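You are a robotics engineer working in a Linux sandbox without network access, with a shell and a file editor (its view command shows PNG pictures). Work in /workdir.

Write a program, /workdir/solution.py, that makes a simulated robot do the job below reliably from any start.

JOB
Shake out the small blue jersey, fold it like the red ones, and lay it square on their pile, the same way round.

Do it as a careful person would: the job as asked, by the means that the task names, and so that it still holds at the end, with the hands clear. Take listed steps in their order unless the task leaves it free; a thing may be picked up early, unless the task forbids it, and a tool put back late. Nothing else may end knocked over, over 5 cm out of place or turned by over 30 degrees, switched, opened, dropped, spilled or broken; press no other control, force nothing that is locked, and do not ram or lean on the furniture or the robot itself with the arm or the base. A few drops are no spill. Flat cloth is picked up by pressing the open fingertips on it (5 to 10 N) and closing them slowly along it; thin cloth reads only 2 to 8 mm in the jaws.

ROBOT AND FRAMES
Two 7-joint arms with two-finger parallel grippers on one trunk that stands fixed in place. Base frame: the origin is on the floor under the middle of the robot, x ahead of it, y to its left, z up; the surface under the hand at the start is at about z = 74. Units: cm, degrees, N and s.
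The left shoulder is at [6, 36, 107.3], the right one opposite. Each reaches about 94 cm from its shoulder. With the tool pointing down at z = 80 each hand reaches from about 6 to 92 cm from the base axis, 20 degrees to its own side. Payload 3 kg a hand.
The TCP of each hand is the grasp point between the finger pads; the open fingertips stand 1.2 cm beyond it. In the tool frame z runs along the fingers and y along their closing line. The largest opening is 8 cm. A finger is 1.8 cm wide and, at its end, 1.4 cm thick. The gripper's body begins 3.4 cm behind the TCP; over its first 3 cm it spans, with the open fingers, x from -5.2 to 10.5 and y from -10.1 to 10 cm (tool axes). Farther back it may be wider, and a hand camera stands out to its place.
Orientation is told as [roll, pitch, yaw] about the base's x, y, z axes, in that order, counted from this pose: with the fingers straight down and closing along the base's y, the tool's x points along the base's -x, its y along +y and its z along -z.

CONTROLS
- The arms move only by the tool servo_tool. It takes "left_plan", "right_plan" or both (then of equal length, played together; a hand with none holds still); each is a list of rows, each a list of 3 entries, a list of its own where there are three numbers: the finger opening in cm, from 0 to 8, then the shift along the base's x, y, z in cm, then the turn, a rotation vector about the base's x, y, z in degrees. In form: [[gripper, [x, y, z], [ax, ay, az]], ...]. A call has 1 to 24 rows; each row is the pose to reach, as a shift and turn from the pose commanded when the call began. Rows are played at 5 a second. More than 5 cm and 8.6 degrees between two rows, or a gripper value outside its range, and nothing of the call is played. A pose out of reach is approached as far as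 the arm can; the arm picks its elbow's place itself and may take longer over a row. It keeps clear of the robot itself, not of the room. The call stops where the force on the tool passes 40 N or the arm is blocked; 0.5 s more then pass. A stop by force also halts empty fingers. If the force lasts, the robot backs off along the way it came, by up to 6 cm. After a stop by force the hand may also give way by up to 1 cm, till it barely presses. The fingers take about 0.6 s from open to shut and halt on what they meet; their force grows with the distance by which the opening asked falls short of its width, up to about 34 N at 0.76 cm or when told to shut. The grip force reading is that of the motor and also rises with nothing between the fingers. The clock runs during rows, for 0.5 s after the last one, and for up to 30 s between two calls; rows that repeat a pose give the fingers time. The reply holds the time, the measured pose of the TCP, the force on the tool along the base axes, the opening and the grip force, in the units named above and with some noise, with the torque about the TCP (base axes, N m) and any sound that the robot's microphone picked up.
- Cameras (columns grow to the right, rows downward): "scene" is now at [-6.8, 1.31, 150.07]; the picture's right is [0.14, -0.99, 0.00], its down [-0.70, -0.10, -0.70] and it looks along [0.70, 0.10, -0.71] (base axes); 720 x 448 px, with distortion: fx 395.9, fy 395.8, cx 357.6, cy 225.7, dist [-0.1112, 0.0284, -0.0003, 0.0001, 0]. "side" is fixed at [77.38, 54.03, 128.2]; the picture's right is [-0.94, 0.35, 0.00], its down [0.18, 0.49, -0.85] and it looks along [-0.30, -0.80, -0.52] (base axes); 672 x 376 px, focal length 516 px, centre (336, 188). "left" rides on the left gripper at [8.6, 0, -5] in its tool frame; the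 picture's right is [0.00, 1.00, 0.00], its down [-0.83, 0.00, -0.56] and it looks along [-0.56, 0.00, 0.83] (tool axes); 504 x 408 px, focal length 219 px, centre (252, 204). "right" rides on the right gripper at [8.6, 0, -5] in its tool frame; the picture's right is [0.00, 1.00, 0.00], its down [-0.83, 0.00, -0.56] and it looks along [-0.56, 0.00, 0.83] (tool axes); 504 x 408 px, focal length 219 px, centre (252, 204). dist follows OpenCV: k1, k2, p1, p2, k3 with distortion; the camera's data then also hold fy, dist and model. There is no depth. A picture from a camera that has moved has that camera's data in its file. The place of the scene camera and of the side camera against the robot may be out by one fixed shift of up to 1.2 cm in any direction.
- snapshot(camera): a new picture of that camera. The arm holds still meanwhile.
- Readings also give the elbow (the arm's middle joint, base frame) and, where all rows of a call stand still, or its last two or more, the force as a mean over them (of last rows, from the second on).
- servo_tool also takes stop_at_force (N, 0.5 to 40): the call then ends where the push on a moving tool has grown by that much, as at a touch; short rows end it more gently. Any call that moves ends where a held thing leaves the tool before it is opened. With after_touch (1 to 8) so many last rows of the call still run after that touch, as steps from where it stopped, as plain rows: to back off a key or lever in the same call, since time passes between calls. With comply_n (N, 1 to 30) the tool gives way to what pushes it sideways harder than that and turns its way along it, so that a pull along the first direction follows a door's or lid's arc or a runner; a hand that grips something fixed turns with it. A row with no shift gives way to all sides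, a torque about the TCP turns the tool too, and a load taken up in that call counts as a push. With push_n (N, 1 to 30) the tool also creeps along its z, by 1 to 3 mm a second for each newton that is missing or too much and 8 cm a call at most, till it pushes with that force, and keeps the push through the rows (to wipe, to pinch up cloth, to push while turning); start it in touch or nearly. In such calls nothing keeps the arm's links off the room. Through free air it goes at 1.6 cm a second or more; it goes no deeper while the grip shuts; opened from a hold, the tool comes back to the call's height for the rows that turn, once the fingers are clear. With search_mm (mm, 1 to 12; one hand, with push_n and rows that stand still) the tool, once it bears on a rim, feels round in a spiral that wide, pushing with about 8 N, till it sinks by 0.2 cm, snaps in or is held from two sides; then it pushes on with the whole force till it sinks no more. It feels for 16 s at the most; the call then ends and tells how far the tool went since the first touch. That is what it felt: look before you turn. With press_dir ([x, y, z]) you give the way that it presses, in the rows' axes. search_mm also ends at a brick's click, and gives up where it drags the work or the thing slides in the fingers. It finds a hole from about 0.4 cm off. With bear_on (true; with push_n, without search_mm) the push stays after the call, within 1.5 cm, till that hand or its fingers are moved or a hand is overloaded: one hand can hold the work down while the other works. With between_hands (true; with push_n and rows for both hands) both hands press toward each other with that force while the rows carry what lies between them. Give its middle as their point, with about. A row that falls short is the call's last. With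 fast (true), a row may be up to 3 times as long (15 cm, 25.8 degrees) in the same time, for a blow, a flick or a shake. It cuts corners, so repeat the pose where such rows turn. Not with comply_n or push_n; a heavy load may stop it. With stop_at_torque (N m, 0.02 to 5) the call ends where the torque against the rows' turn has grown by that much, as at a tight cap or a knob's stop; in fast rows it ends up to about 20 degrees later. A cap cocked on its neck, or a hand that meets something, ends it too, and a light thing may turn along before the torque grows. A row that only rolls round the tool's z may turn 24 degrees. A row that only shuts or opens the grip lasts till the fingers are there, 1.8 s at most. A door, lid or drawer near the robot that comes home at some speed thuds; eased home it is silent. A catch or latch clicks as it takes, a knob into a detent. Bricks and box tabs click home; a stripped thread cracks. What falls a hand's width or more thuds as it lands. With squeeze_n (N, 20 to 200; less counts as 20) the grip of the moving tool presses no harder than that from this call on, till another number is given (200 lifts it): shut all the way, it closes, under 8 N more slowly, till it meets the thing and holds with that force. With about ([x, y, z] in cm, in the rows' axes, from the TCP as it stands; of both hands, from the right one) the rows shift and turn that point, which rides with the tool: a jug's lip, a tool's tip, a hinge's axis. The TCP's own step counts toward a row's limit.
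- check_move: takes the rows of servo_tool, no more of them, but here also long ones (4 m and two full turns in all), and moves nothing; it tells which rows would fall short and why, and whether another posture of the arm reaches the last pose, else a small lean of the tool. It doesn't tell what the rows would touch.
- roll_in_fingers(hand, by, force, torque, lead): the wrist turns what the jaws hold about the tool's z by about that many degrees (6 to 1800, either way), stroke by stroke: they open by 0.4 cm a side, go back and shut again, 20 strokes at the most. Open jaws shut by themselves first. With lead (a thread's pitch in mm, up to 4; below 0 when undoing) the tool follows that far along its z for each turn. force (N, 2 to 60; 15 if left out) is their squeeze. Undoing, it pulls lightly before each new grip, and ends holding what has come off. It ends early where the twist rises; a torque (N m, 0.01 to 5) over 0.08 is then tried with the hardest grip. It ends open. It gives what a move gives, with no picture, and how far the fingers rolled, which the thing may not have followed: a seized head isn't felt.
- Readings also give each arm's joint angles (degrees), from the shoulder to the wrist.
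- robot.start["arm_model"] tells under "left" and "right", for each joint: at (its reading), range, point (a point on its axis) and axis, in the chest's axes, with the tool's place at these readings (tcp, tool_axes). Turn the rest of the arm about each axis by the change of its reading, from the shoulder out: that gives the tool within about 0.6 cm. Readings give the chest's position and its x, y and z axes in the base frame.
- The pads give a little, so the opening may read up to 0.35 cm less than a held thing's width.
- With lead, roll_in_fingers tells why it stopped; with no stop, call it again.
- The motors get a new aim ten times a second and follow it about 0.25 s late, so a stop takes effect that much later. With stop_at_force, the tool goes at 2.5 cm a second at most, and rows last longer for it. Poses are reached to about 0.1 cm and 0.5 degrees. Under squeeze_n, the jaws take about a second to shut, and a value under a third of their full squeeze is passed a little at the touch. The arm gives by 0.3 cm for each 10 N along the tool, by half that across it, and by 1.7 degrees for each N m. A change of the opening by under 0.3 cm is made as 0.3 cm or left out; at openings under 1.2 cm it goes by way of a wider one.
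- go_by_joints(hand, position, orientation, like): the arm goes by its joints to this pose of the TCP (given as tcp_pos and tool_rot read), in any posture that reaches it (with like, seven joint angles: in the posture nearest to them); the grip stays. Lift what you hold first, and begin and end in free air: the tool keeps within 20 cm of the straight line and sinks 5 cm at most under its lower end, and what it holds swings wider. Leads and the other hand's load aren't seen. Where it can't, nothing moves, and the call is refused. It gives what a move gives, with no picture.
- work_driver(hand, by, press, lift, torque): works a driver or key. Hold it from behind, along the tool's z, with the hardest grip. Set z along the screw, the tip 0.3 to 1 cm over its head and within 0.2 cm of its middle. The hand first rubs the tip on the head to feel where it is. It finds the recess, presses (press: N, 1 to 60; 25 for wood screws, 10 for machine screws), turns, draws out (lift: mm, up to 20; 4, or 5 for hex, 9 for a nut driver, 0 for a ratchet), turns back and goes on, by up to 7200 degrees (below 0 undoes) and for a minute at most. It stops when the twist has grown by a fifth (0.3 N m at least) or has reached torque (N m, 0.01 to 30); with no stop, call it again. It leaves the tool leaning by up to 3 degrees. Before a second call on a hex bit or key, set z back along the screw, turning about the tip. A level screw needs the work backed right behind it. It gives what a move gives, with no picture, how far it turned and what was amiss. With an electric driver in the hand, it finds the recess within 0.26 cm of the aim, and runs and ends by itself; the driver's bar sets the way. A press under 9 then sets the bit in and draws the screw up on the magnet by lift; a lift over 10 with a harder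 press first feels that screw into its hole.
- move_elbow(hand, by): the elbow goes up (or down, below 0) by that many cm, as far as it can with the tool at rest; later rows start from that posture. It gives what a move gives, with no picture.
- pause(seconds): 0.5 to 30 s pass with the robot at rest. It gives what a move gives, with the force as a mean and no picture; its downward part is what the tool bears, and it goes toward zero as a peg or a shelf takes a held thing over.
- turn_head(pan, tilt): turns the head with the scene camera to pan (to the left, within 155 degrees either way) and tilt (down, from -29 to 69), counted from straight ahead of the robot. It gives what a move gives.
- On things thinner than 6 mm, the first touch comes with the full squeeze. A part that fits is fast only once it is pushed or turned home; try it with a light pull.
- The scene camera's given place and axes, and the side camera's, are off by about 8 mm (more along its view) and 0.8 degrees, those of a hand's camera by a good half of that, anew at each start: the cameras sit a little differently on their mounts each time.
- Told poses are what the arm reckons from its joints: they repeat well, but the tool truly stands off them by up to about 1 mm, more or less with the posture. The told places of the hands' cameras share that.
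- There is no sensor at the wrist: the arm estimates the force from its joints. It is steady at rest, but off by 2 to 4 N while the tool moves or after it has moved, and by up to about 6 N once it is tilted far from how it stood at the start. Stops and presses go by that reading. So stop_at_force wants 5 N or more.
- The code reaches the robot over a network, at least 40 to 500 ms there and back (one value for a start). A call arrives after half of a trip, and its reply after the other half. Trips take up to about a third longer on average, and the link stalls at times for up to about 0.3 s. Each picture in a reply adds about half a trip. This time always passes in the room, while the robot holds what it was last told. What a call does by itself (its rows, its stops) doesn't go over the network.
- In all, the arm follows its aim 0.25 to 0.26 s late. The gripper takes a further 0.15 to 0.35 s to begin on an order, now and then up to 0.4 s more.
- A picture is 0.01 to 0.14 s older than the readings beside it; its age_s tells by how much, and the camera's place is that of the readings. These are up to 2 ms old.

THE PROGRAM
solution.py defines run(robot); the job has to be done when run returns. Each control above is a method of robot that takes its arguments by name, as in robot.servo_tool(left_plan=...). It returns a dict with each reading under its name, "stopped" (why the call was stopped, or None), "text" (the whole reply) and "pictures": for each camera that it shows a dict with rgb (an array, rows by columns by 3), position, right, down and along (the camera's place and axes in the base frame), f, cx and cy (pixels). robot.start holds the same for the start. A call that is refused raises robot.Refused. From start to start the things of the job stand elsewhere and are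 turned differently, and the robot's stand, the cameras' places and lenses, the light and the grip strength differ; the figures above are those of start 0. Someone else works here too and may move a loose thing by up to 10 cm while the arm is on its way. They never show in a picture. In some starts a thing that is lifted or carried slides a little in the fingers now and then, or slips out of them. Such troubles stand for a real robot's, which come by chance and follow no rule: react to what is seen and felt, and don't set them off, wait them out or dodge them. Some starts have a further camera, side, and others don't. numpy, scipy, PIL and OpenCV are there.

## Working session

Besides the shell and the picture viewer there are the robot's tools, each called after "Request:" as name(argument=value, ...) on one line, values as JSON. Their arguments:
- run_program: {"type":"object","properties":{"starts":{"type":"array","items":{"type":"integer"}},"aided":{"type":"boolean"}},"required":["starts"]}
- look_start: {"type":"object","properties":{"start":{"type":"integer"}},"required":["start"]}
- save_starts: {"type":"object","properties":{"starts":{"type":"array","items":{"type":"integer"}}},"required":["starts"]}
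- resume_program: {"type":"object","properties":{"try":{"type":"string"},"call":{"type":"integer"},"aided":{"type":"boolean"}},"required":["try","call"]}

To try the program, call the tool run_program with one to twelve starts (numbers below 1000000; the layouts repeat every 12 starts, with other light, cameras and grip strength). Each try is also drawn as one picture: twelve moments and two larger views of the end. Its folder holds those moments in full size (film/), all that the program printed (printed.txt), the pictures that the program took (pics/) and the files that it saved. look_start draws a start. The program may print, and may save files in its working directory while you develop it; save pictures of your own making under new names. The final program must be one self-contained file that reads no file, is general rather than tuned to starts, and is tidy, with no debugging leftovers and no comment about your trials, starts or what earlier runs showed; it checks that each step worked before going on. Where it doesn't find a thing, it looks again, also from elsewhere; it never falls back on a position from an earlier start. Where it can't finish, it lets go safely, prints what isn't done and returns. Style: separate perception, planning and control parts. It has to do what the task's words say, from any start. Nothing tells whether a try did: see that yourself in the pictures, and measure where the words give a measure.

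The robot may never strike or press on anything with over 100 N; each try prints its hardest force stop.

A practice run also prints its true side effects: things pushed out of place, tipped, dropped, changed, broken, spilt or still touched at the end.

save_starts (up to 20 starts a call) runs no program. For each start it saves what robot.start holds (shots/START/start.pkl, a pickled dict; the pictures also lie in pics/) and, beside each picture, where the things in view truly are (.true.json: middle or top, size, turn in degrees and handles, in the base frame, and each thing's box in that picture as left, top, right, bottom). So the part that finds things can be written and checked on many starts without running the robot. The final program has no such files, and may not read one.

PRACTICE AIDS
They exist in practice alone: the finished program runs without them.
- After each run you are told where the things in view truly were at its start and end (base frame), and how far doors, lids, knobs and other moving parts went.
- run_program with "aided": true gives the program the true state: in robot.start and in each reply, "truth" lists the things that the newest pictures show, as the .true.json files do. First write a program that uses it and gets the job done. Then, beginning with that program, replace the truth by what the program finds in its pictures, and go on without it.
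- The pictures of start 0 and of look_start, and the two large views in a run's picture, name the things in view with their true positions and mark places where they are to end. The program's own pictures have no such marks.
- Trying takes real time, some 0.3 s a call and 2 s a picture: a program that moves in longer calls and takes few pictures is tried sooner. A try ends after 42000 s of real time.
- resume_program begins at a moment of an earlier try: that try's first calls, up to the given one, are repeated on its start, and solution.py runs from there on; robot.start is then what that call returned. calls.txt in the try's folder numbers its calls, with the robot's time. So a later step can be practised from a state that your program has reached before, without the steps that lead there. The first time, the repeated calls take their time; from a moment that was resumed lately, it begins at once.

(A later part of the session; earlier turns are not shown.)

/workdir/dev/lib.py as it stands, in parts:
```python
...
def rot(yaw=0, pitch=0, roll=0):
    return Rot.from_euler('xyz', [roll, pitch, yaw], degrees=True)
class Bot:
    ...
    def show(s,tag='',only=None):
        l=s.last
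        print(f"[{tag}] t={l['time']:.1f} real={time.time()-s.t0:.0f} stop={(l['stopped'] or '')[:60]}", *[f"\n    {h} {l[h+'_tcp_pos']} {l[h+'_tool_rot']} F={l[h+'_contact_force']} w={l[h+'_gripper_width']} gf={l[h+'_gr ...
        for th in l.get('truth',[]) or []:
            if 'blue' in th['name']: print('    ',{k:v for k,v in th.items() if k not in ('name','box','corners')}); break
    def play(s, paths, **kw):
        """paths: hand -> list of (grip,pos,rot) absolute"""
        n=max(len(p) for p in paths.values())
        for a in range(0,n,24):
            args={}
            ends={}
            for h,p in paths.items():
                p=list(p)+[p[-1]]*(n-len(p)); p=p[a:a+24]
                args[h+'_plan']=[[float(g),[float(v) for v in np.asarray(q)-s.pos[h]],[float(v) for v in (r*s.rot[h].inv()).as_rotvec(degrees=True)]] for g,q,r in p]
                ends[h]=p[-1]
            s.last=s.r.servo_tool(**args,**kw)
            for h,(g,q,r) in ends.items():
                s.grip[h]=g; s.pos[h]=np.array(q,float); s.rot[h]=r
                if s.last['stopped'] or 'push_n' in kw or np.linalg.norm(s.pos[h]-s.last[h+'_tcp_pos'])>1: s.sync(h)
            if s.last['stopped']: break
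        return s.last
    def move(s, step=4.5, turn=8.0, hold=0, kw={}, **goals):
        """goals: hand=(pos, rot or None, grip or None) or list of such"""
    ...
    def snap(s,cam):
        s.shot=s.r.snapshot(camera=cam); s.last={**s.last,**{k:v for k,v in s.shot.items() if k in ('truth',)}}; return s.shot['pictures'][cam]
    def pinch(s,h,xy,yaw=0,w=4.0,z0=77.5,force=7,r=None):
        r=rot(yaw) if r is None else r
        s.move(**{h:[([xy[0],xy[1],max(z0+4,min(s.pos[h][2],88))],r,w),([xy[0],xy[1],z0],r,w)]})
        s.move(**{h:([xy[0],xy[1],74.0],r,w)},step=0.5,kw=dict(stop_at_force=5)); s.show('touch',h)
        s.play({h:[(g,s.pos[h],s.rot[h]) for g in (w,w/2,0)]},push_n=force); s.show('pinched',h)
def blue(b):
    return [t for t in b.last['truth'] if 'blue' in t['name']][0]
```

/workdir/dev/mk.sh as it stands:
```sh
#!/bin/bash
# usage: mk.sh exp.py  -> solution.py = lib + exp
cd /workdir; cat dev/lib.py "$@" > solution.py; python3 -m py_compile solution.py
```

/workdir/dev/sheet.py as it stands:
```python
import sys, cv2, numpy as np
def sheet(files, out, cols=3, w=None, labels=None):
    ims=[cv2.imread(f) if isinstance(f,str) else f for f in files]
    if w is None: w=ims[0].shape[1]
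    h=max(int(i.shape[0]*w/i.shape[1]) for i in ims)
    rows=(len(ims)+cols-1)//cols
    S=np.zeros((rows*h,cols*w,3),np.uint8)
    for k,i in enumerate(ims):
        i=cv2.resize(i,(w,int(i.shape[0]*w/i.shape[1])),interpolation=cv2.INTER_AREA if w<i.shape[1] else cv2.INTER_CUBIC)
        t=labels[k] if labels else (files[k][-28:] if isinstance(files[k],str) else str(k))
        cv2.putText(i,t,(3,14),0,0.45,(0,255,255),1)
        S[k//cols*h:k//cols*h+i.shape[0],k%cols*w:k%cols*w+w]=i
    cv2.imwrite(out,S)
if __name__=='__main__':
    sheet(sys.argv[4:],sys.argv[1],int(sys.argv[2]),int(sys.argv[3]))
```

Request:
run_program(starts=[0,1], aided=true)

```text
start 0: the program crashed; ended at 46 s after 18 calls; force stops 0; side effects: js jersey is still touched; picture: runs/005_start0/film.png
truly, at the start (base frame, cm): small blue jersey middle [69.5, 1.0, 76.2], its own corners (two of the hem, then the upper outer ends) [[63.6, -0.8, 74.2], [62.0, 4.6, 74.2], [71.2, 4.2, 75.4], [76.9, 1.1, 75.7]], the middle of its top edge [68.2, 13.1, 74.2], 20% lying open; folded red jersey middle [67.5, -40.6, 77.8], turned -89.0 degrees; folded red jersey middle [67.0, -41.0, 75.3], turned -91.0 degrees
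truly, at the end (base frame, cm): small blue jersey middle [54.8, 1.1, 76.2], its own corners (two of the hem, then the upper outer ends) [[67.6, -0.8, 74.5], [64.8, -4.0, 74.3], [43.6, -1.7, 74.1], [50.9, 4.7, 74.1]], the middle of its top edge [37.7, -1.7, 74.4], 31% lying open; folded red jersey middle [67.5, -40.6, 77.8], turned -89.0 degrees; folded red jersey middle [67.0, -41.0, 75.3], turned -91.0 degrees
75.1]}
[laid] t=27.1 real=536 stop= 
    left [72.97, 3.91, 93.12] [0.0, 17.5, 0.1] F=[0.7, -0.1, 0.8] w=8.0 gf=0.1 
    right [41.99, -25.01, 99.96] [-0.1, 0.1, 0.1] F=[-0.5, -0.1, -0.7] w=3.97 gf=0.0
     {'centre': [54.9, -4.7, 75.5], 'top_z': 79.1, 'own_corners': [[68.9, -8.3, 74.2], [64.2, -8.0, 74.3], [43.3, -1.9, 74.1], [52.4, 1.0, 76.6]], 'lies_open': 0.27, 'neck': [38.1, -1.4, 75.1]}
[touch] t=33.4 real=628 stop=stopped in row 4 (left hand): the force on the tool changed  
    left [63.02, -8.02, 76.46] [0.3, 0.0, 0.0] F=[0.1, -2.4, 1.8] w=3.48 gf=0.0
     {'centre': [54.9, -4.7, 75.3], 'top_z': 79.1, 'own_corners': [[68.9, -8.3, 74.2], [64.3, -7.9, 74.3], [43.3, -1.9, 74.1], [52.4, 1.0, 76.6]], 'lies_open': 0.27, 'neck': [38.1, -1.4, 75.1]}
[pinched] t=40.2 real=846 stop= 
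    left [63.09, -7.93, 76.31] [0.0, -0.1, 0.1] F=[-0.6, -0.5, 7.2] w=0.72 gf=6.6
     {'centre': [55.0, -5.0, 75.3], 'top_z': 79.1, 'own_corners': [[68.9, -8.3, 74.2], [64.3, -8.5, 74.2], [43.4, -1.9, 74.1], [52.6, 0.8, 76.6]], 'lies_open': 0.26, 'neck': [38.1, -1.3, 75.1]}
[aside] t=42.0 real=901 stop= 
    left [62.08, 6.97, 81.7] [0.2, 0.2, -0.1] F=[0.1, -0.7, -1.2] w=0.46 gf=34.3 
    right [42.0, -24.97, 99.95] [-0.1, 0.1, 0.1] F=[-0.4, 0.8, -1.3] w=3.97 gf=0.2
     {'centre': [54.8, 1.1, 76.2], 'top_z': 82.2, 'own_corners': [[67.6, -0.8, 74.5], [64.8, -4.0, 74.3], [43.6, -1.7, 74.1], [50.9, 4.7, 74.1]], 'lies_open': 0.31, 'neck': [37.7, -1.7, 74.4]}
Traceback (most recent call last):
  File "solution.py", line 85, in run
    b.pinch('right',p[:2],0,w=3.5)
    ~~~~~~~^^^^^^^^^^^^^^^^^^^^^^^
  File "solution.py", line 59, in pinch
    s.move(**{h:([xy[0],xy[1],74.0],r,w)},step=0.5,kw=dict(stop_at_force=5)); s.show('touch',h)
    ~~~~~~^^^^^^^^^^^^^^^^^^^^^^^^^^^^^^^^^^^^^^^^^^^^^^^^^^^^^^^^^^^^^^^^^^
  File "solution.py", line 53, in move
    return s.play(paths,**kw)
           ~~~~~~^^^^^^^^^^^^
  File "solution.py", line 30, in play
    s.last=s.r.servo_tool(**args,**kw)
           ~~~~~~~~~~~~~~^^^^^^^^^^^^^
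Refused: row 1 steps farther than a row can; nothing moved

start 1: the program ran to its end; ended at 44 s after 22 calls; force stops 0; side effects: none; picture: runs/005_start1/film.png
truly, at the start (base frame, cm): small blue jersey middle [63.2, 9.1, 76.2], its own corners (two of the hem, then the upper outer ends) [[57.1, 10.0, 74.2], [58.0, 15.6, 74.2], [66.1, 11.2, 75.4], [69.9, 5.9, 75.7]], the middle of its top edge [67.2, 20.6, 74.2], 20% lying open; folded red jersey middle [62.5, -35.6, 77.8], turned -89.0 degrees; folded red jersey middle [62.0, -36.0, 75.3], turned -91.0 degrees
truly, at the end (base frame, cm): small blue jersey middle [52.5, -3.2, 75.0], its own corners (two of the hem, then the upper outer ends) [[52.8, -6.6, 74.8], [36.9, 15.3, 74.5], [44.3, -1.0, 76.0], [60.1, -14.3, 76.4]], the middle of its top edge [43.6, -13.6, 74.2], 49% lying open
, 0.0] F=[0.8, 1.4, 0.4] w=8.0 gf=0.1
     {'centre': [54.6, 8.1, 76.4], 'top_z': 82.7, 'own_corners': [[60.5, 11.1, 74.5], [53.6, 30.2, 79.7], [59.1, 17.6, 74.9], [50.4, -11.4, 77.2]], 'lies_open': 0.3, 'neck': [59.4, 1.7, 76.1]}
[laid] t=18.9 real=509 stop= 
    left [54.92, 30.03, 81.63] [0.0, -0.2, -0.1] F=[0.4, -0.8, -0.1] w=0.69 gf=24.0 
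    right [63.97, -3.0, 98.06] [0.0, 25.2, 0.0] F=[0.5, -0.3, -1.3] w=8.0 gf=0.1
     {'centre': [54.6, 8.0, 76.4], 'top_z': 82.7, 'own_corners': [[60.5, 11.1, 74.5], [53.7, 30.2, 79.7], [59.2, 17.6, 74.8], [50.4, -11.4, 77.2]], 'lies_open': 0.3, 'neck': [59.4, 1.7, 76.1]}
[touch] t=22.9 real=637 stop=stopped in row 6 (right hand): the force on the tool changed 
    right [59.52, 10.58, 75.71] [-0.1, 0.1, 0.1] F=[1.0, 0.1, 1.3] w=2.56 gf=0.6
     {'centre': [54.7, 8.3, 76.3], 'top_z': 82.7, 'own_corners': [[60.5, 11.3, 74.4], [53.7, 30.2, 79.7], [59.5, 17.7, 74.8], [51.1, -11.1, 77.4]], 'lies_open': 0.3, 'neck': [59.7, 2.5, 76.1]}
[pinched] t=29.3 real=856 stop= 
    right [59.56, 10.56, 75.66] [-0.2, -0.1, 0.1] F=[0.5, 0.7, 7.0] w=0.76 gf=3.3
     {'centre': [54.8, 8.6, 76.3], 'top_z': 82.7, 'own_corners': [[60.7, 10.7, 74.3], [53.7, 30.2, 79.7], [60.0, 16.8, 74.9], [51.5, -10.6, 77.2]], 'lies_open': 0.3, 'neck': [59.9, 3.4, 76.1]}
[stretched] t=32.9 real=971 stop= 
    left [54.68, 12.49, 119.78] [-0.4, -0.2, -0.7] F=[-0.2, -13.8, -0.9] w=0.71 gf=25.3 
    right [54.76, -12.44, 119.67] [0.8, 0.0, 0.2] F=[0.7, 15.5, -0.9] w=0.38 gf=27.3
     {'centre': [53.7, -3.8, 101.5], 'top_z': 120.9, 'own_corners': [[54.4, -3.9, 74.7], [53.4, 12.6, 117.8], [56.3, -5.4, 118.2], [57.0, -14.8, 94.8]], 'lies_open': 0.15, 'neck': [56.9, -15.0, 111.6]}
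[dragged] t=38.3 real=1106 stop= 
    left [39.91, 12.49, 78.83] [-0.3, -0.4, -0.8] F=[-0.5, -14.0, -0.9] w=0.73 gf=25.5 
    right [39.96, -12.52, 78.89] [0.7, -0.3, -0.2] F=[1.7, 15.3, 1.0] w=0.38 gf=26.2
     {'centre': [52.2, -4.3, 75.7], 'top_z': 79.9, 'own_corners': [[52.6, -7.1, 74.8], [38.6, 12.6, 76.9], [41.6, -5.5, 77.5], [60.3, -13.9, 76.8]], 'lies_open': 0.49, 'neck': [44.2, -15.8, 74.2]}
[end] t=43.6 real=1177 stop= 
    left [41.96, 25.07, 99.64] [0.0, -0.3, -0.3] F=[0.4, -0.3, 0.0] w=3.99 gf=0.2 
    right [65.96, -0.0, 107.62] [0.3, 20.2, 0.0] F=[0.6, 0.0, -0.8] w=7.96 gf=0.1
     {'centre': [52.5, -3.2, 75.0], 'top_z': 77.9, 'own_corners': [[52.8, -6.6, 74.8], [36.9, 15.3, 74.5], [44.3, -1.0, 76.0], [60.1, -14.3, 76.4]], 'lies_open': 0.49, 'neck': [43.6, -13.6, 74.2]}
```

```bash
cd /workdir; ls -d --full-time runs/*/ runs/*/printed.txt runs/*/solution.py | cut -c30-
```

```text
 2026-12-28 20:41:45.901741813 +0000 runs/002_start0/
 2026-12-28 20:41:35.545741435 +0000 runs/002_start0/printed.txt
 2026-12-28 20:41:29.731468732 +0000 runs/002_start0/solution.py
 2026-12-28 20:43:40.669746008 +0000 runs/003_start0/
 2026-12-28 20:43:31.202515492 +0000 runs/003_start0/printed.txt
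 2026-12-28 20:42:40.514664263 +0000 runs/003_start0/solution.py
 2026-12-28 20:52:51.433766138 +0000 runs/004_start0/
 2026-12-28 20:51:21.193762840 +0000 runs/004_start0/printed.txt
 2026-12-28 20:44:39.420729435 +0000 runs/004_start0/solution.py
 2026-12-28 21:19:03.081823581 +0000 runs/005_start0/
 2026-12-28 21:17:52.361820996 +0000 runs/005_start0/printed.txt
 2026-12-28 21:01:25.274362932 +0000 runs/005_start0/solution.py
 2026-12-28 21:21:22.889828690 +0000 runs/005_start1/
 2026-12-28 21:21:04.085828003 +0000 runs/005_start1/printed.txt
 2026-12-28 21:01:25.971883920 +0000 runs/005_start1/solution.py
```

```bash
cd /workdir; cat runs/005_start0/calls.txt | tr '\n' ';'; grep -A3 -E "^\[(up|touch|pinched)" runs/005_start0/printed.txt | head -14 | cut -c1-230; python3 dev/sheet.py view/a.png 4 500 $(ls runs/005_start[01]/pics/*.png | grep -v 000_)
```

```text
1 1.5 s servo_tool;2 4.7 s servo_tool;3 7.5 s servo_tool;4 14.3 s servo_tool;5 17.6 s servo_tool;6 17.9 s snapshot;7 23.4 s servo_tool;8 27.1 s servo_tool;9 27.5 s snapshot;10 28.0 s snapshot;11 31.6 s servo_tool;12 33.4 s servo_tool;13 40.2 s servo_tool;14 42.0 s servo_tool;15 42.3 s snapshot;16 44.7 s servo_tool;17 45.7 s servo_tool;[touch] t=7.5 real=138 stop=stopped in row 10 (right hand): the force on the tool change 
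    right [68.45, 10.97, 76.2] [-0.2, 0.0, 0.0] F=[-0.2, -0.2, 1.9] w=4.99 gf=0.2
     {'centre': [69.5, 1.2, 75.9], 'top_z': 80.2, 'own_corners': [[63.6, -0.8, 74.2], [61.8, 4.5, 74.2], [71.2, 4.4, 75.1], [77.1, 1.1, 75.7]], 'lies_open': 0.2, 'neck': [68.5, 13.6, 74.2]}
[pinched] t=14.3 real=327 stop= 
    right [68.51, 10.95, 75.74] [0.1, 0.0, 0.0] F=[-0.5, -1.9, 7.0] w=0.58 gf=5.0
     {'centre': [69.5, 1.6, 75.9], 'top_z': 80.2, 'own_corners': [[63.6, -0.7, 74.2], [61.8, 4.5, 74.2], [71.1, 4.8, 75.0], [77.0, 1.4, 75.5]], 'lies_open': 0.2, 'neck': [68.6, 12.6, 74.2]}
[up] t=17.6 real=408 stop= 
    left [51.94, 31.98, 99.99] [0.0, 0.1, 0.0] F=[1.4, -1.2, 0.8] w=8.0 gf=0.0 
    right [71.59, -2.54, 117.74] [0.0, 0.0, 0.1] F=[0.0, 1.5, -1.9] w=0.38 gf=34.4
     {'centre': [71.1, -2.2, 97.5], 'top_z': 118.6, 'own_corners': [[69.6, -5.1, 77.2], [67.2, -4.5, 78.3], [66.4, 1.8, 106.9], [77.8, -0.1, 105.0]], 'lies_open': 0.09, 'neck': [71.4, -1.5, 116.1]}
--
[touch] t=33.4 real=628 stop=stopped in row 4 (left hand): the force on the tool changed  
    left [63.02, -8.02, 76.46] [0.3, 0.0, 0.0] F=[0.1, -2.4, 1.8] w=3.48 gf=0.0
     {'centre': [54.9, -4.7, 75.3], 'top_z': 79.1, 'own_corners': [[68.9, -8.3, 74.2], [64.3, -7.9, 74.3], [43.3, -1.9, 74.1], [52.4, 1.0, 76.6]], 'lies_open': 0.27, 'neck': [38.1, -1.4, 75.1]}
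```

View /workdir/view/a.png

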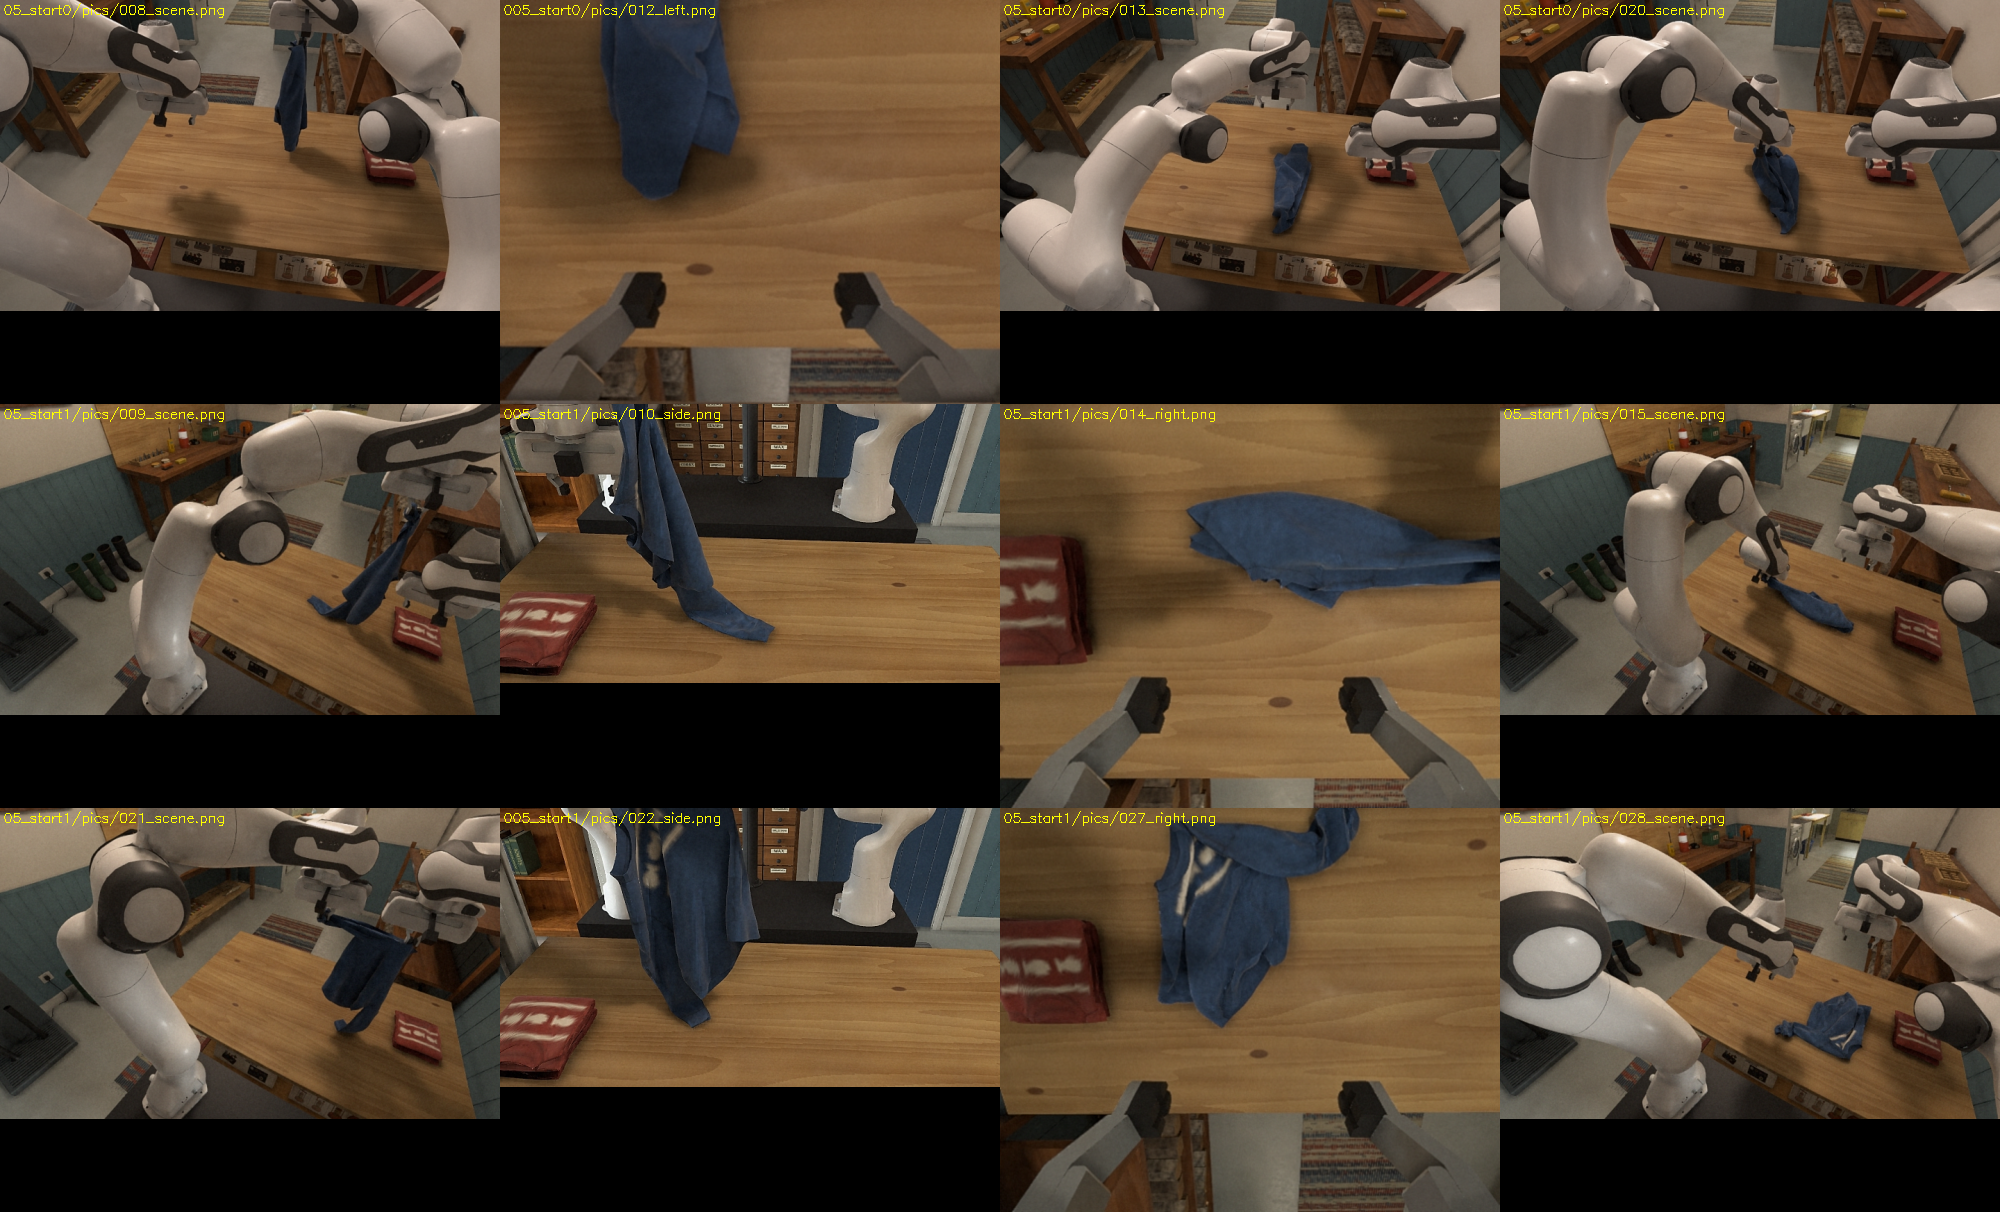

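```bash
cd /workdir
cat > dev/vis.py <<'E'
import numpy as np, cv2, json, glob
def load(png):
    p=json.load(open(png[:-4]+'.json')); p['rgb']=cv2.imread(png)[:,:,::-1].copy(); return p
def project(pic,P):
    d=np.asarray(P,float)-pic['position']
    z=np.maximum(d@np.array(pic['along']),1e-3); x=d@np.array(pic['right'])/z; y=d@np.array(pic['down'])/z
    if 'dist' in pic:
        k1,k2,p1,p2,k3=pic['dist']; r2=np.minimum(x*x+y*y,2.5); k=1+r2*(k1+r2*(k2+r2*k3))
        x,y=x*k+2*p1*x*y+p2*(r2+2*x*x),y*k+p1*(r2+2*y*y)+2*p2*x*y
    return np.stack([pic['cx']+pic['f']*x,pic['cy']+pic.get('fy',pic['f'])*y],-1)
def ortho(pic,z=74.3,x=(20,110),y=(-75,65),res=0.25,grid=True):
    xs=np.arange(x[1],x[0],-res); ys=np.arange(y[1],y[0],-res)
    X,Y=np.meshgrid(xs,ys,indexing='ij'); uv=project(pic,np.stack([X,Y,np.full_like(X,z)],-1)).astype(np.float32)
    im=cv2.remap(pic['rgb'],uv[...,0],uv[...,1],cv2.INTER_LINEAR)[:,:,::-1].copy()
    if grid:
        for gx in range(int(np.ceil(x[0]/10))*10,int(x[1])+1,10):
            for gy in range(int(np.ceil(y[0]/10))*10,int(y[1])+1,10):
                cv2.drawMarker(im,(int((y[1]-gy)/res),int((x[1]-gx)/res)),(255,255,255),cv2.MARKER_CROSS,5)
            cv2.putText(im,str(gx),(0,int((x[1]-gx)/res)+4),0,0.35,(0,255,0),1)
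        for gy in range(int(np.ceil(y[0]/10))*10,int(y[1])+1,10): cv2.putText(im,str(gy),(int((y[1]-gy)/res)-8,im.shape[0]-3),0,0.35,(0,255,0),1)
    return im
E
cd dev; python3 - <<'E'
from vis import *; from sheet import sheet
sheet([ortho(load(f'../shots/{i}/pics/000_scene.png'),74) for i in (0,1,2,5)],'../view/a.png',2,labels=list('0125'))
E
```

```text
(no output)
```

View /workdir/view/a.png

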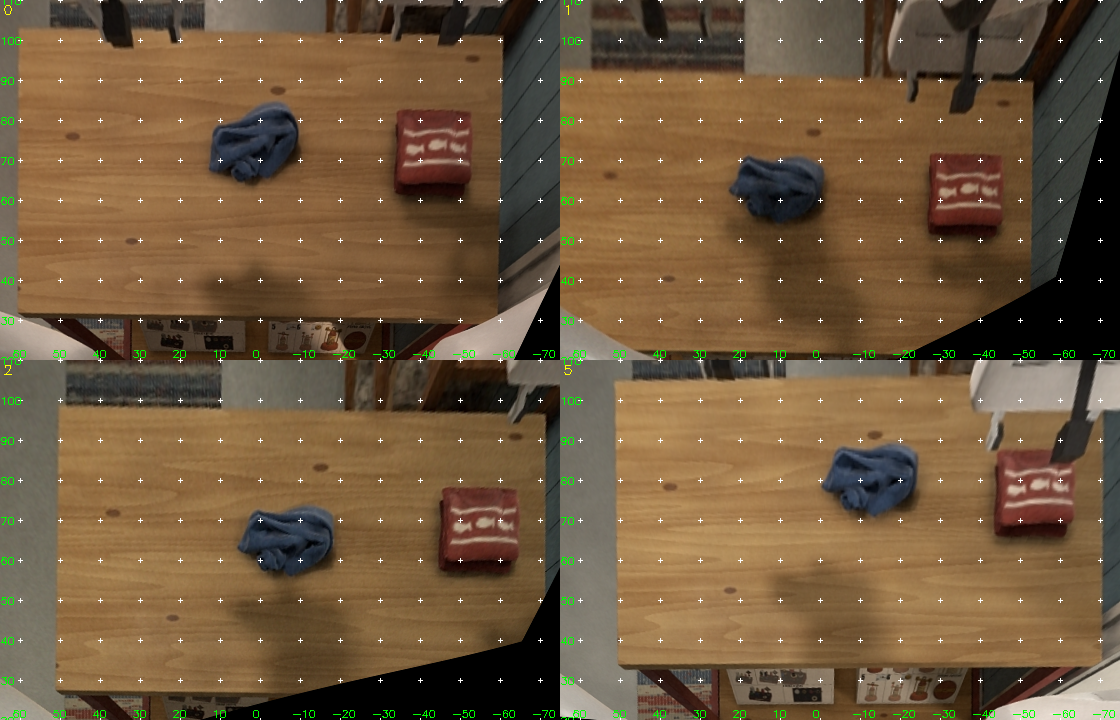

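```bash
cd /workdir
python3 - <<'E'
s=open('dev/lib.py').read()
i=s.index('    def pinch'); j=s.index('def blue')
s=s[:i]+'''    def pinch(s,h,xy,yaw=0,w=4.0,z0=77.0,v=1,r=None,press=0.2):
        r=rot(yaw) if r is None else r
        s.move(**{h:[([xy[0],xy[1],max(z0+4,min(s.pos[h][2],86))],r,w),([xy[0],xy[1],z0],r,w)]})
        if np.linalg.norm(s.pos[h][:2]-xy)>1: s.show('SHORT'); raise SystemExit
        s.move(**{h:([xy[0],xy[1],74.5],r,w)},step=0.5,kw=dict(stop_at_force=5)); s.show('touch',h)
        p=s.pos[h]-[0,0,press]
        n=[1,5,10][v]
        s.play({h:[(w,p,r)]+[(w*max(0,1-(i+1)/n),p+[0.03*(i%2),0,0],r) for i in range(n+3)]}); s.show('pinched',h)
'''+s[j:]
s=s.replace("            if s.last['stopped']: break","            if s.last['stopped'] or any(np.linalg.norm(s.pos[h]-ends[h][1])>1 for h in ends): break")
import pickle
tab={i:pickle.load(open(f'shots/{i}/start.pkl','rb'))['left_tcp_pos'][0] for i in range(12)}
s+=f"STARTS={tab}\ndef which(b): return min(STARTS,key=lambda i:abs(STARTS[i]-b.pos['left'][0]))\n"
open('dev/lib.py','w').write(s)
E
cat > dev/e4.py <<'E'
TC={0:(65,0),1:(60,5),2:(65,-10),3:(65,0),4:(70,0),6:(65,5),7:(65,0),9:(60,5)}
def run(robot):
    b=Bot(robot); k=which(b); i=list(TC).index(k); v=i%3; tx,ty=TC[k]; cy=ty+8
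    print('variant',i,'pinch',v)
    t=blue(b); c=np.array(t['centre'])
    H=np.array(t['own_corners'][:2]); p=H[1,:2]+[1,0]
    b.move(right=([45,-30,100],rot()),left=([p[0],p[1],95],rot()))
    b.pinch('left',p,0,w=3.5,z0=78.5,v=v)
    b.move(left=[([p[0],p[1],100],),([55,cy-5,138],),([55,cy+35,128],)],hold=2); b.snap('scene'); b.show('up')
    if b.last['left_gripper_width']<0.15: return
    H=np.array(blue(b)['own_corners']); j=np.argmax(np.linalg.norm(H[:2]-b.pos['left'],axis=1)); p=H[j]
    if p[2]>75.5:
        b.move(left=(b.pos['left']+[0,8,74-p[2]-12],)); b.snap('scene'); b.show('lower'); p=np.array(blue(b)['own_corners'][j])
    d=b.pos['left'][:2]-p[:2]; d/=np.linalg.norm(d)
    b.move(right=([p[0],p[1]-4,88],rot(90))); b.snap('right')
    b.pinch('right',p[:2]+2.5*d,90,w=3.5,v=v)
    b.move(left=[([55,cy+33,122],rot(-90)),],right=[([55,cy-33,122],rot(90)),],hold=2); b.snap('scene'); b.show('stretched')
    if b.last['right_gripper_width']<0.15: return
    s=33
    for _ in range(8):
        if b.last['right_contact_force'][1]-b.last['left_contact_force'][1]>7: break
        s+=1; b.move(left=([55,cy+s,122],),right=([55,cy-s,122],),hold=2); print(s,b.last['left_contact_force'],b.last['right_contact_force'])
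    b.snap('scene'); b.snap('side'); b.show('taut')
    s-=[1,1,4,4,1,1,7,7][i]
    def both(pts,**kw): b.move(left=[([x,cy+s,z],) for x,z in pts],right=[([x,cy-s,z],) for x,z in pts],**kw)
    if i in(0,2,6): both([(tx+14,112),(tx+12,104),(tx-15,80),(tx-22,77.5)])
    elif i in (1,3,7):
        both([(tx-20,116)],hold=1); both([(tx+10,118),(tx+10,112),(tx-5,92),(tx-20,78)],step=14,kw=dict(fast=True))
    else: both([(tx-25,112),(tx-23,104),(tx+4,80),(tx+12,77.5)])
    b.show('dragged'); b.snap('scene')
    b.move(left=[(None,None,4),(b.pos['left']+[0,3,8],),([50,45,105],rot(-30))],right=[(None,None,4),(b.pos['right']+[0,0,10],),([tx-3,cy,115],rot(0,20),8)]); b.snap('right'); b.snap('scene'); b.show('end')
E
dev/mk.sh dev/e4.py
```

```text
(no output)
```

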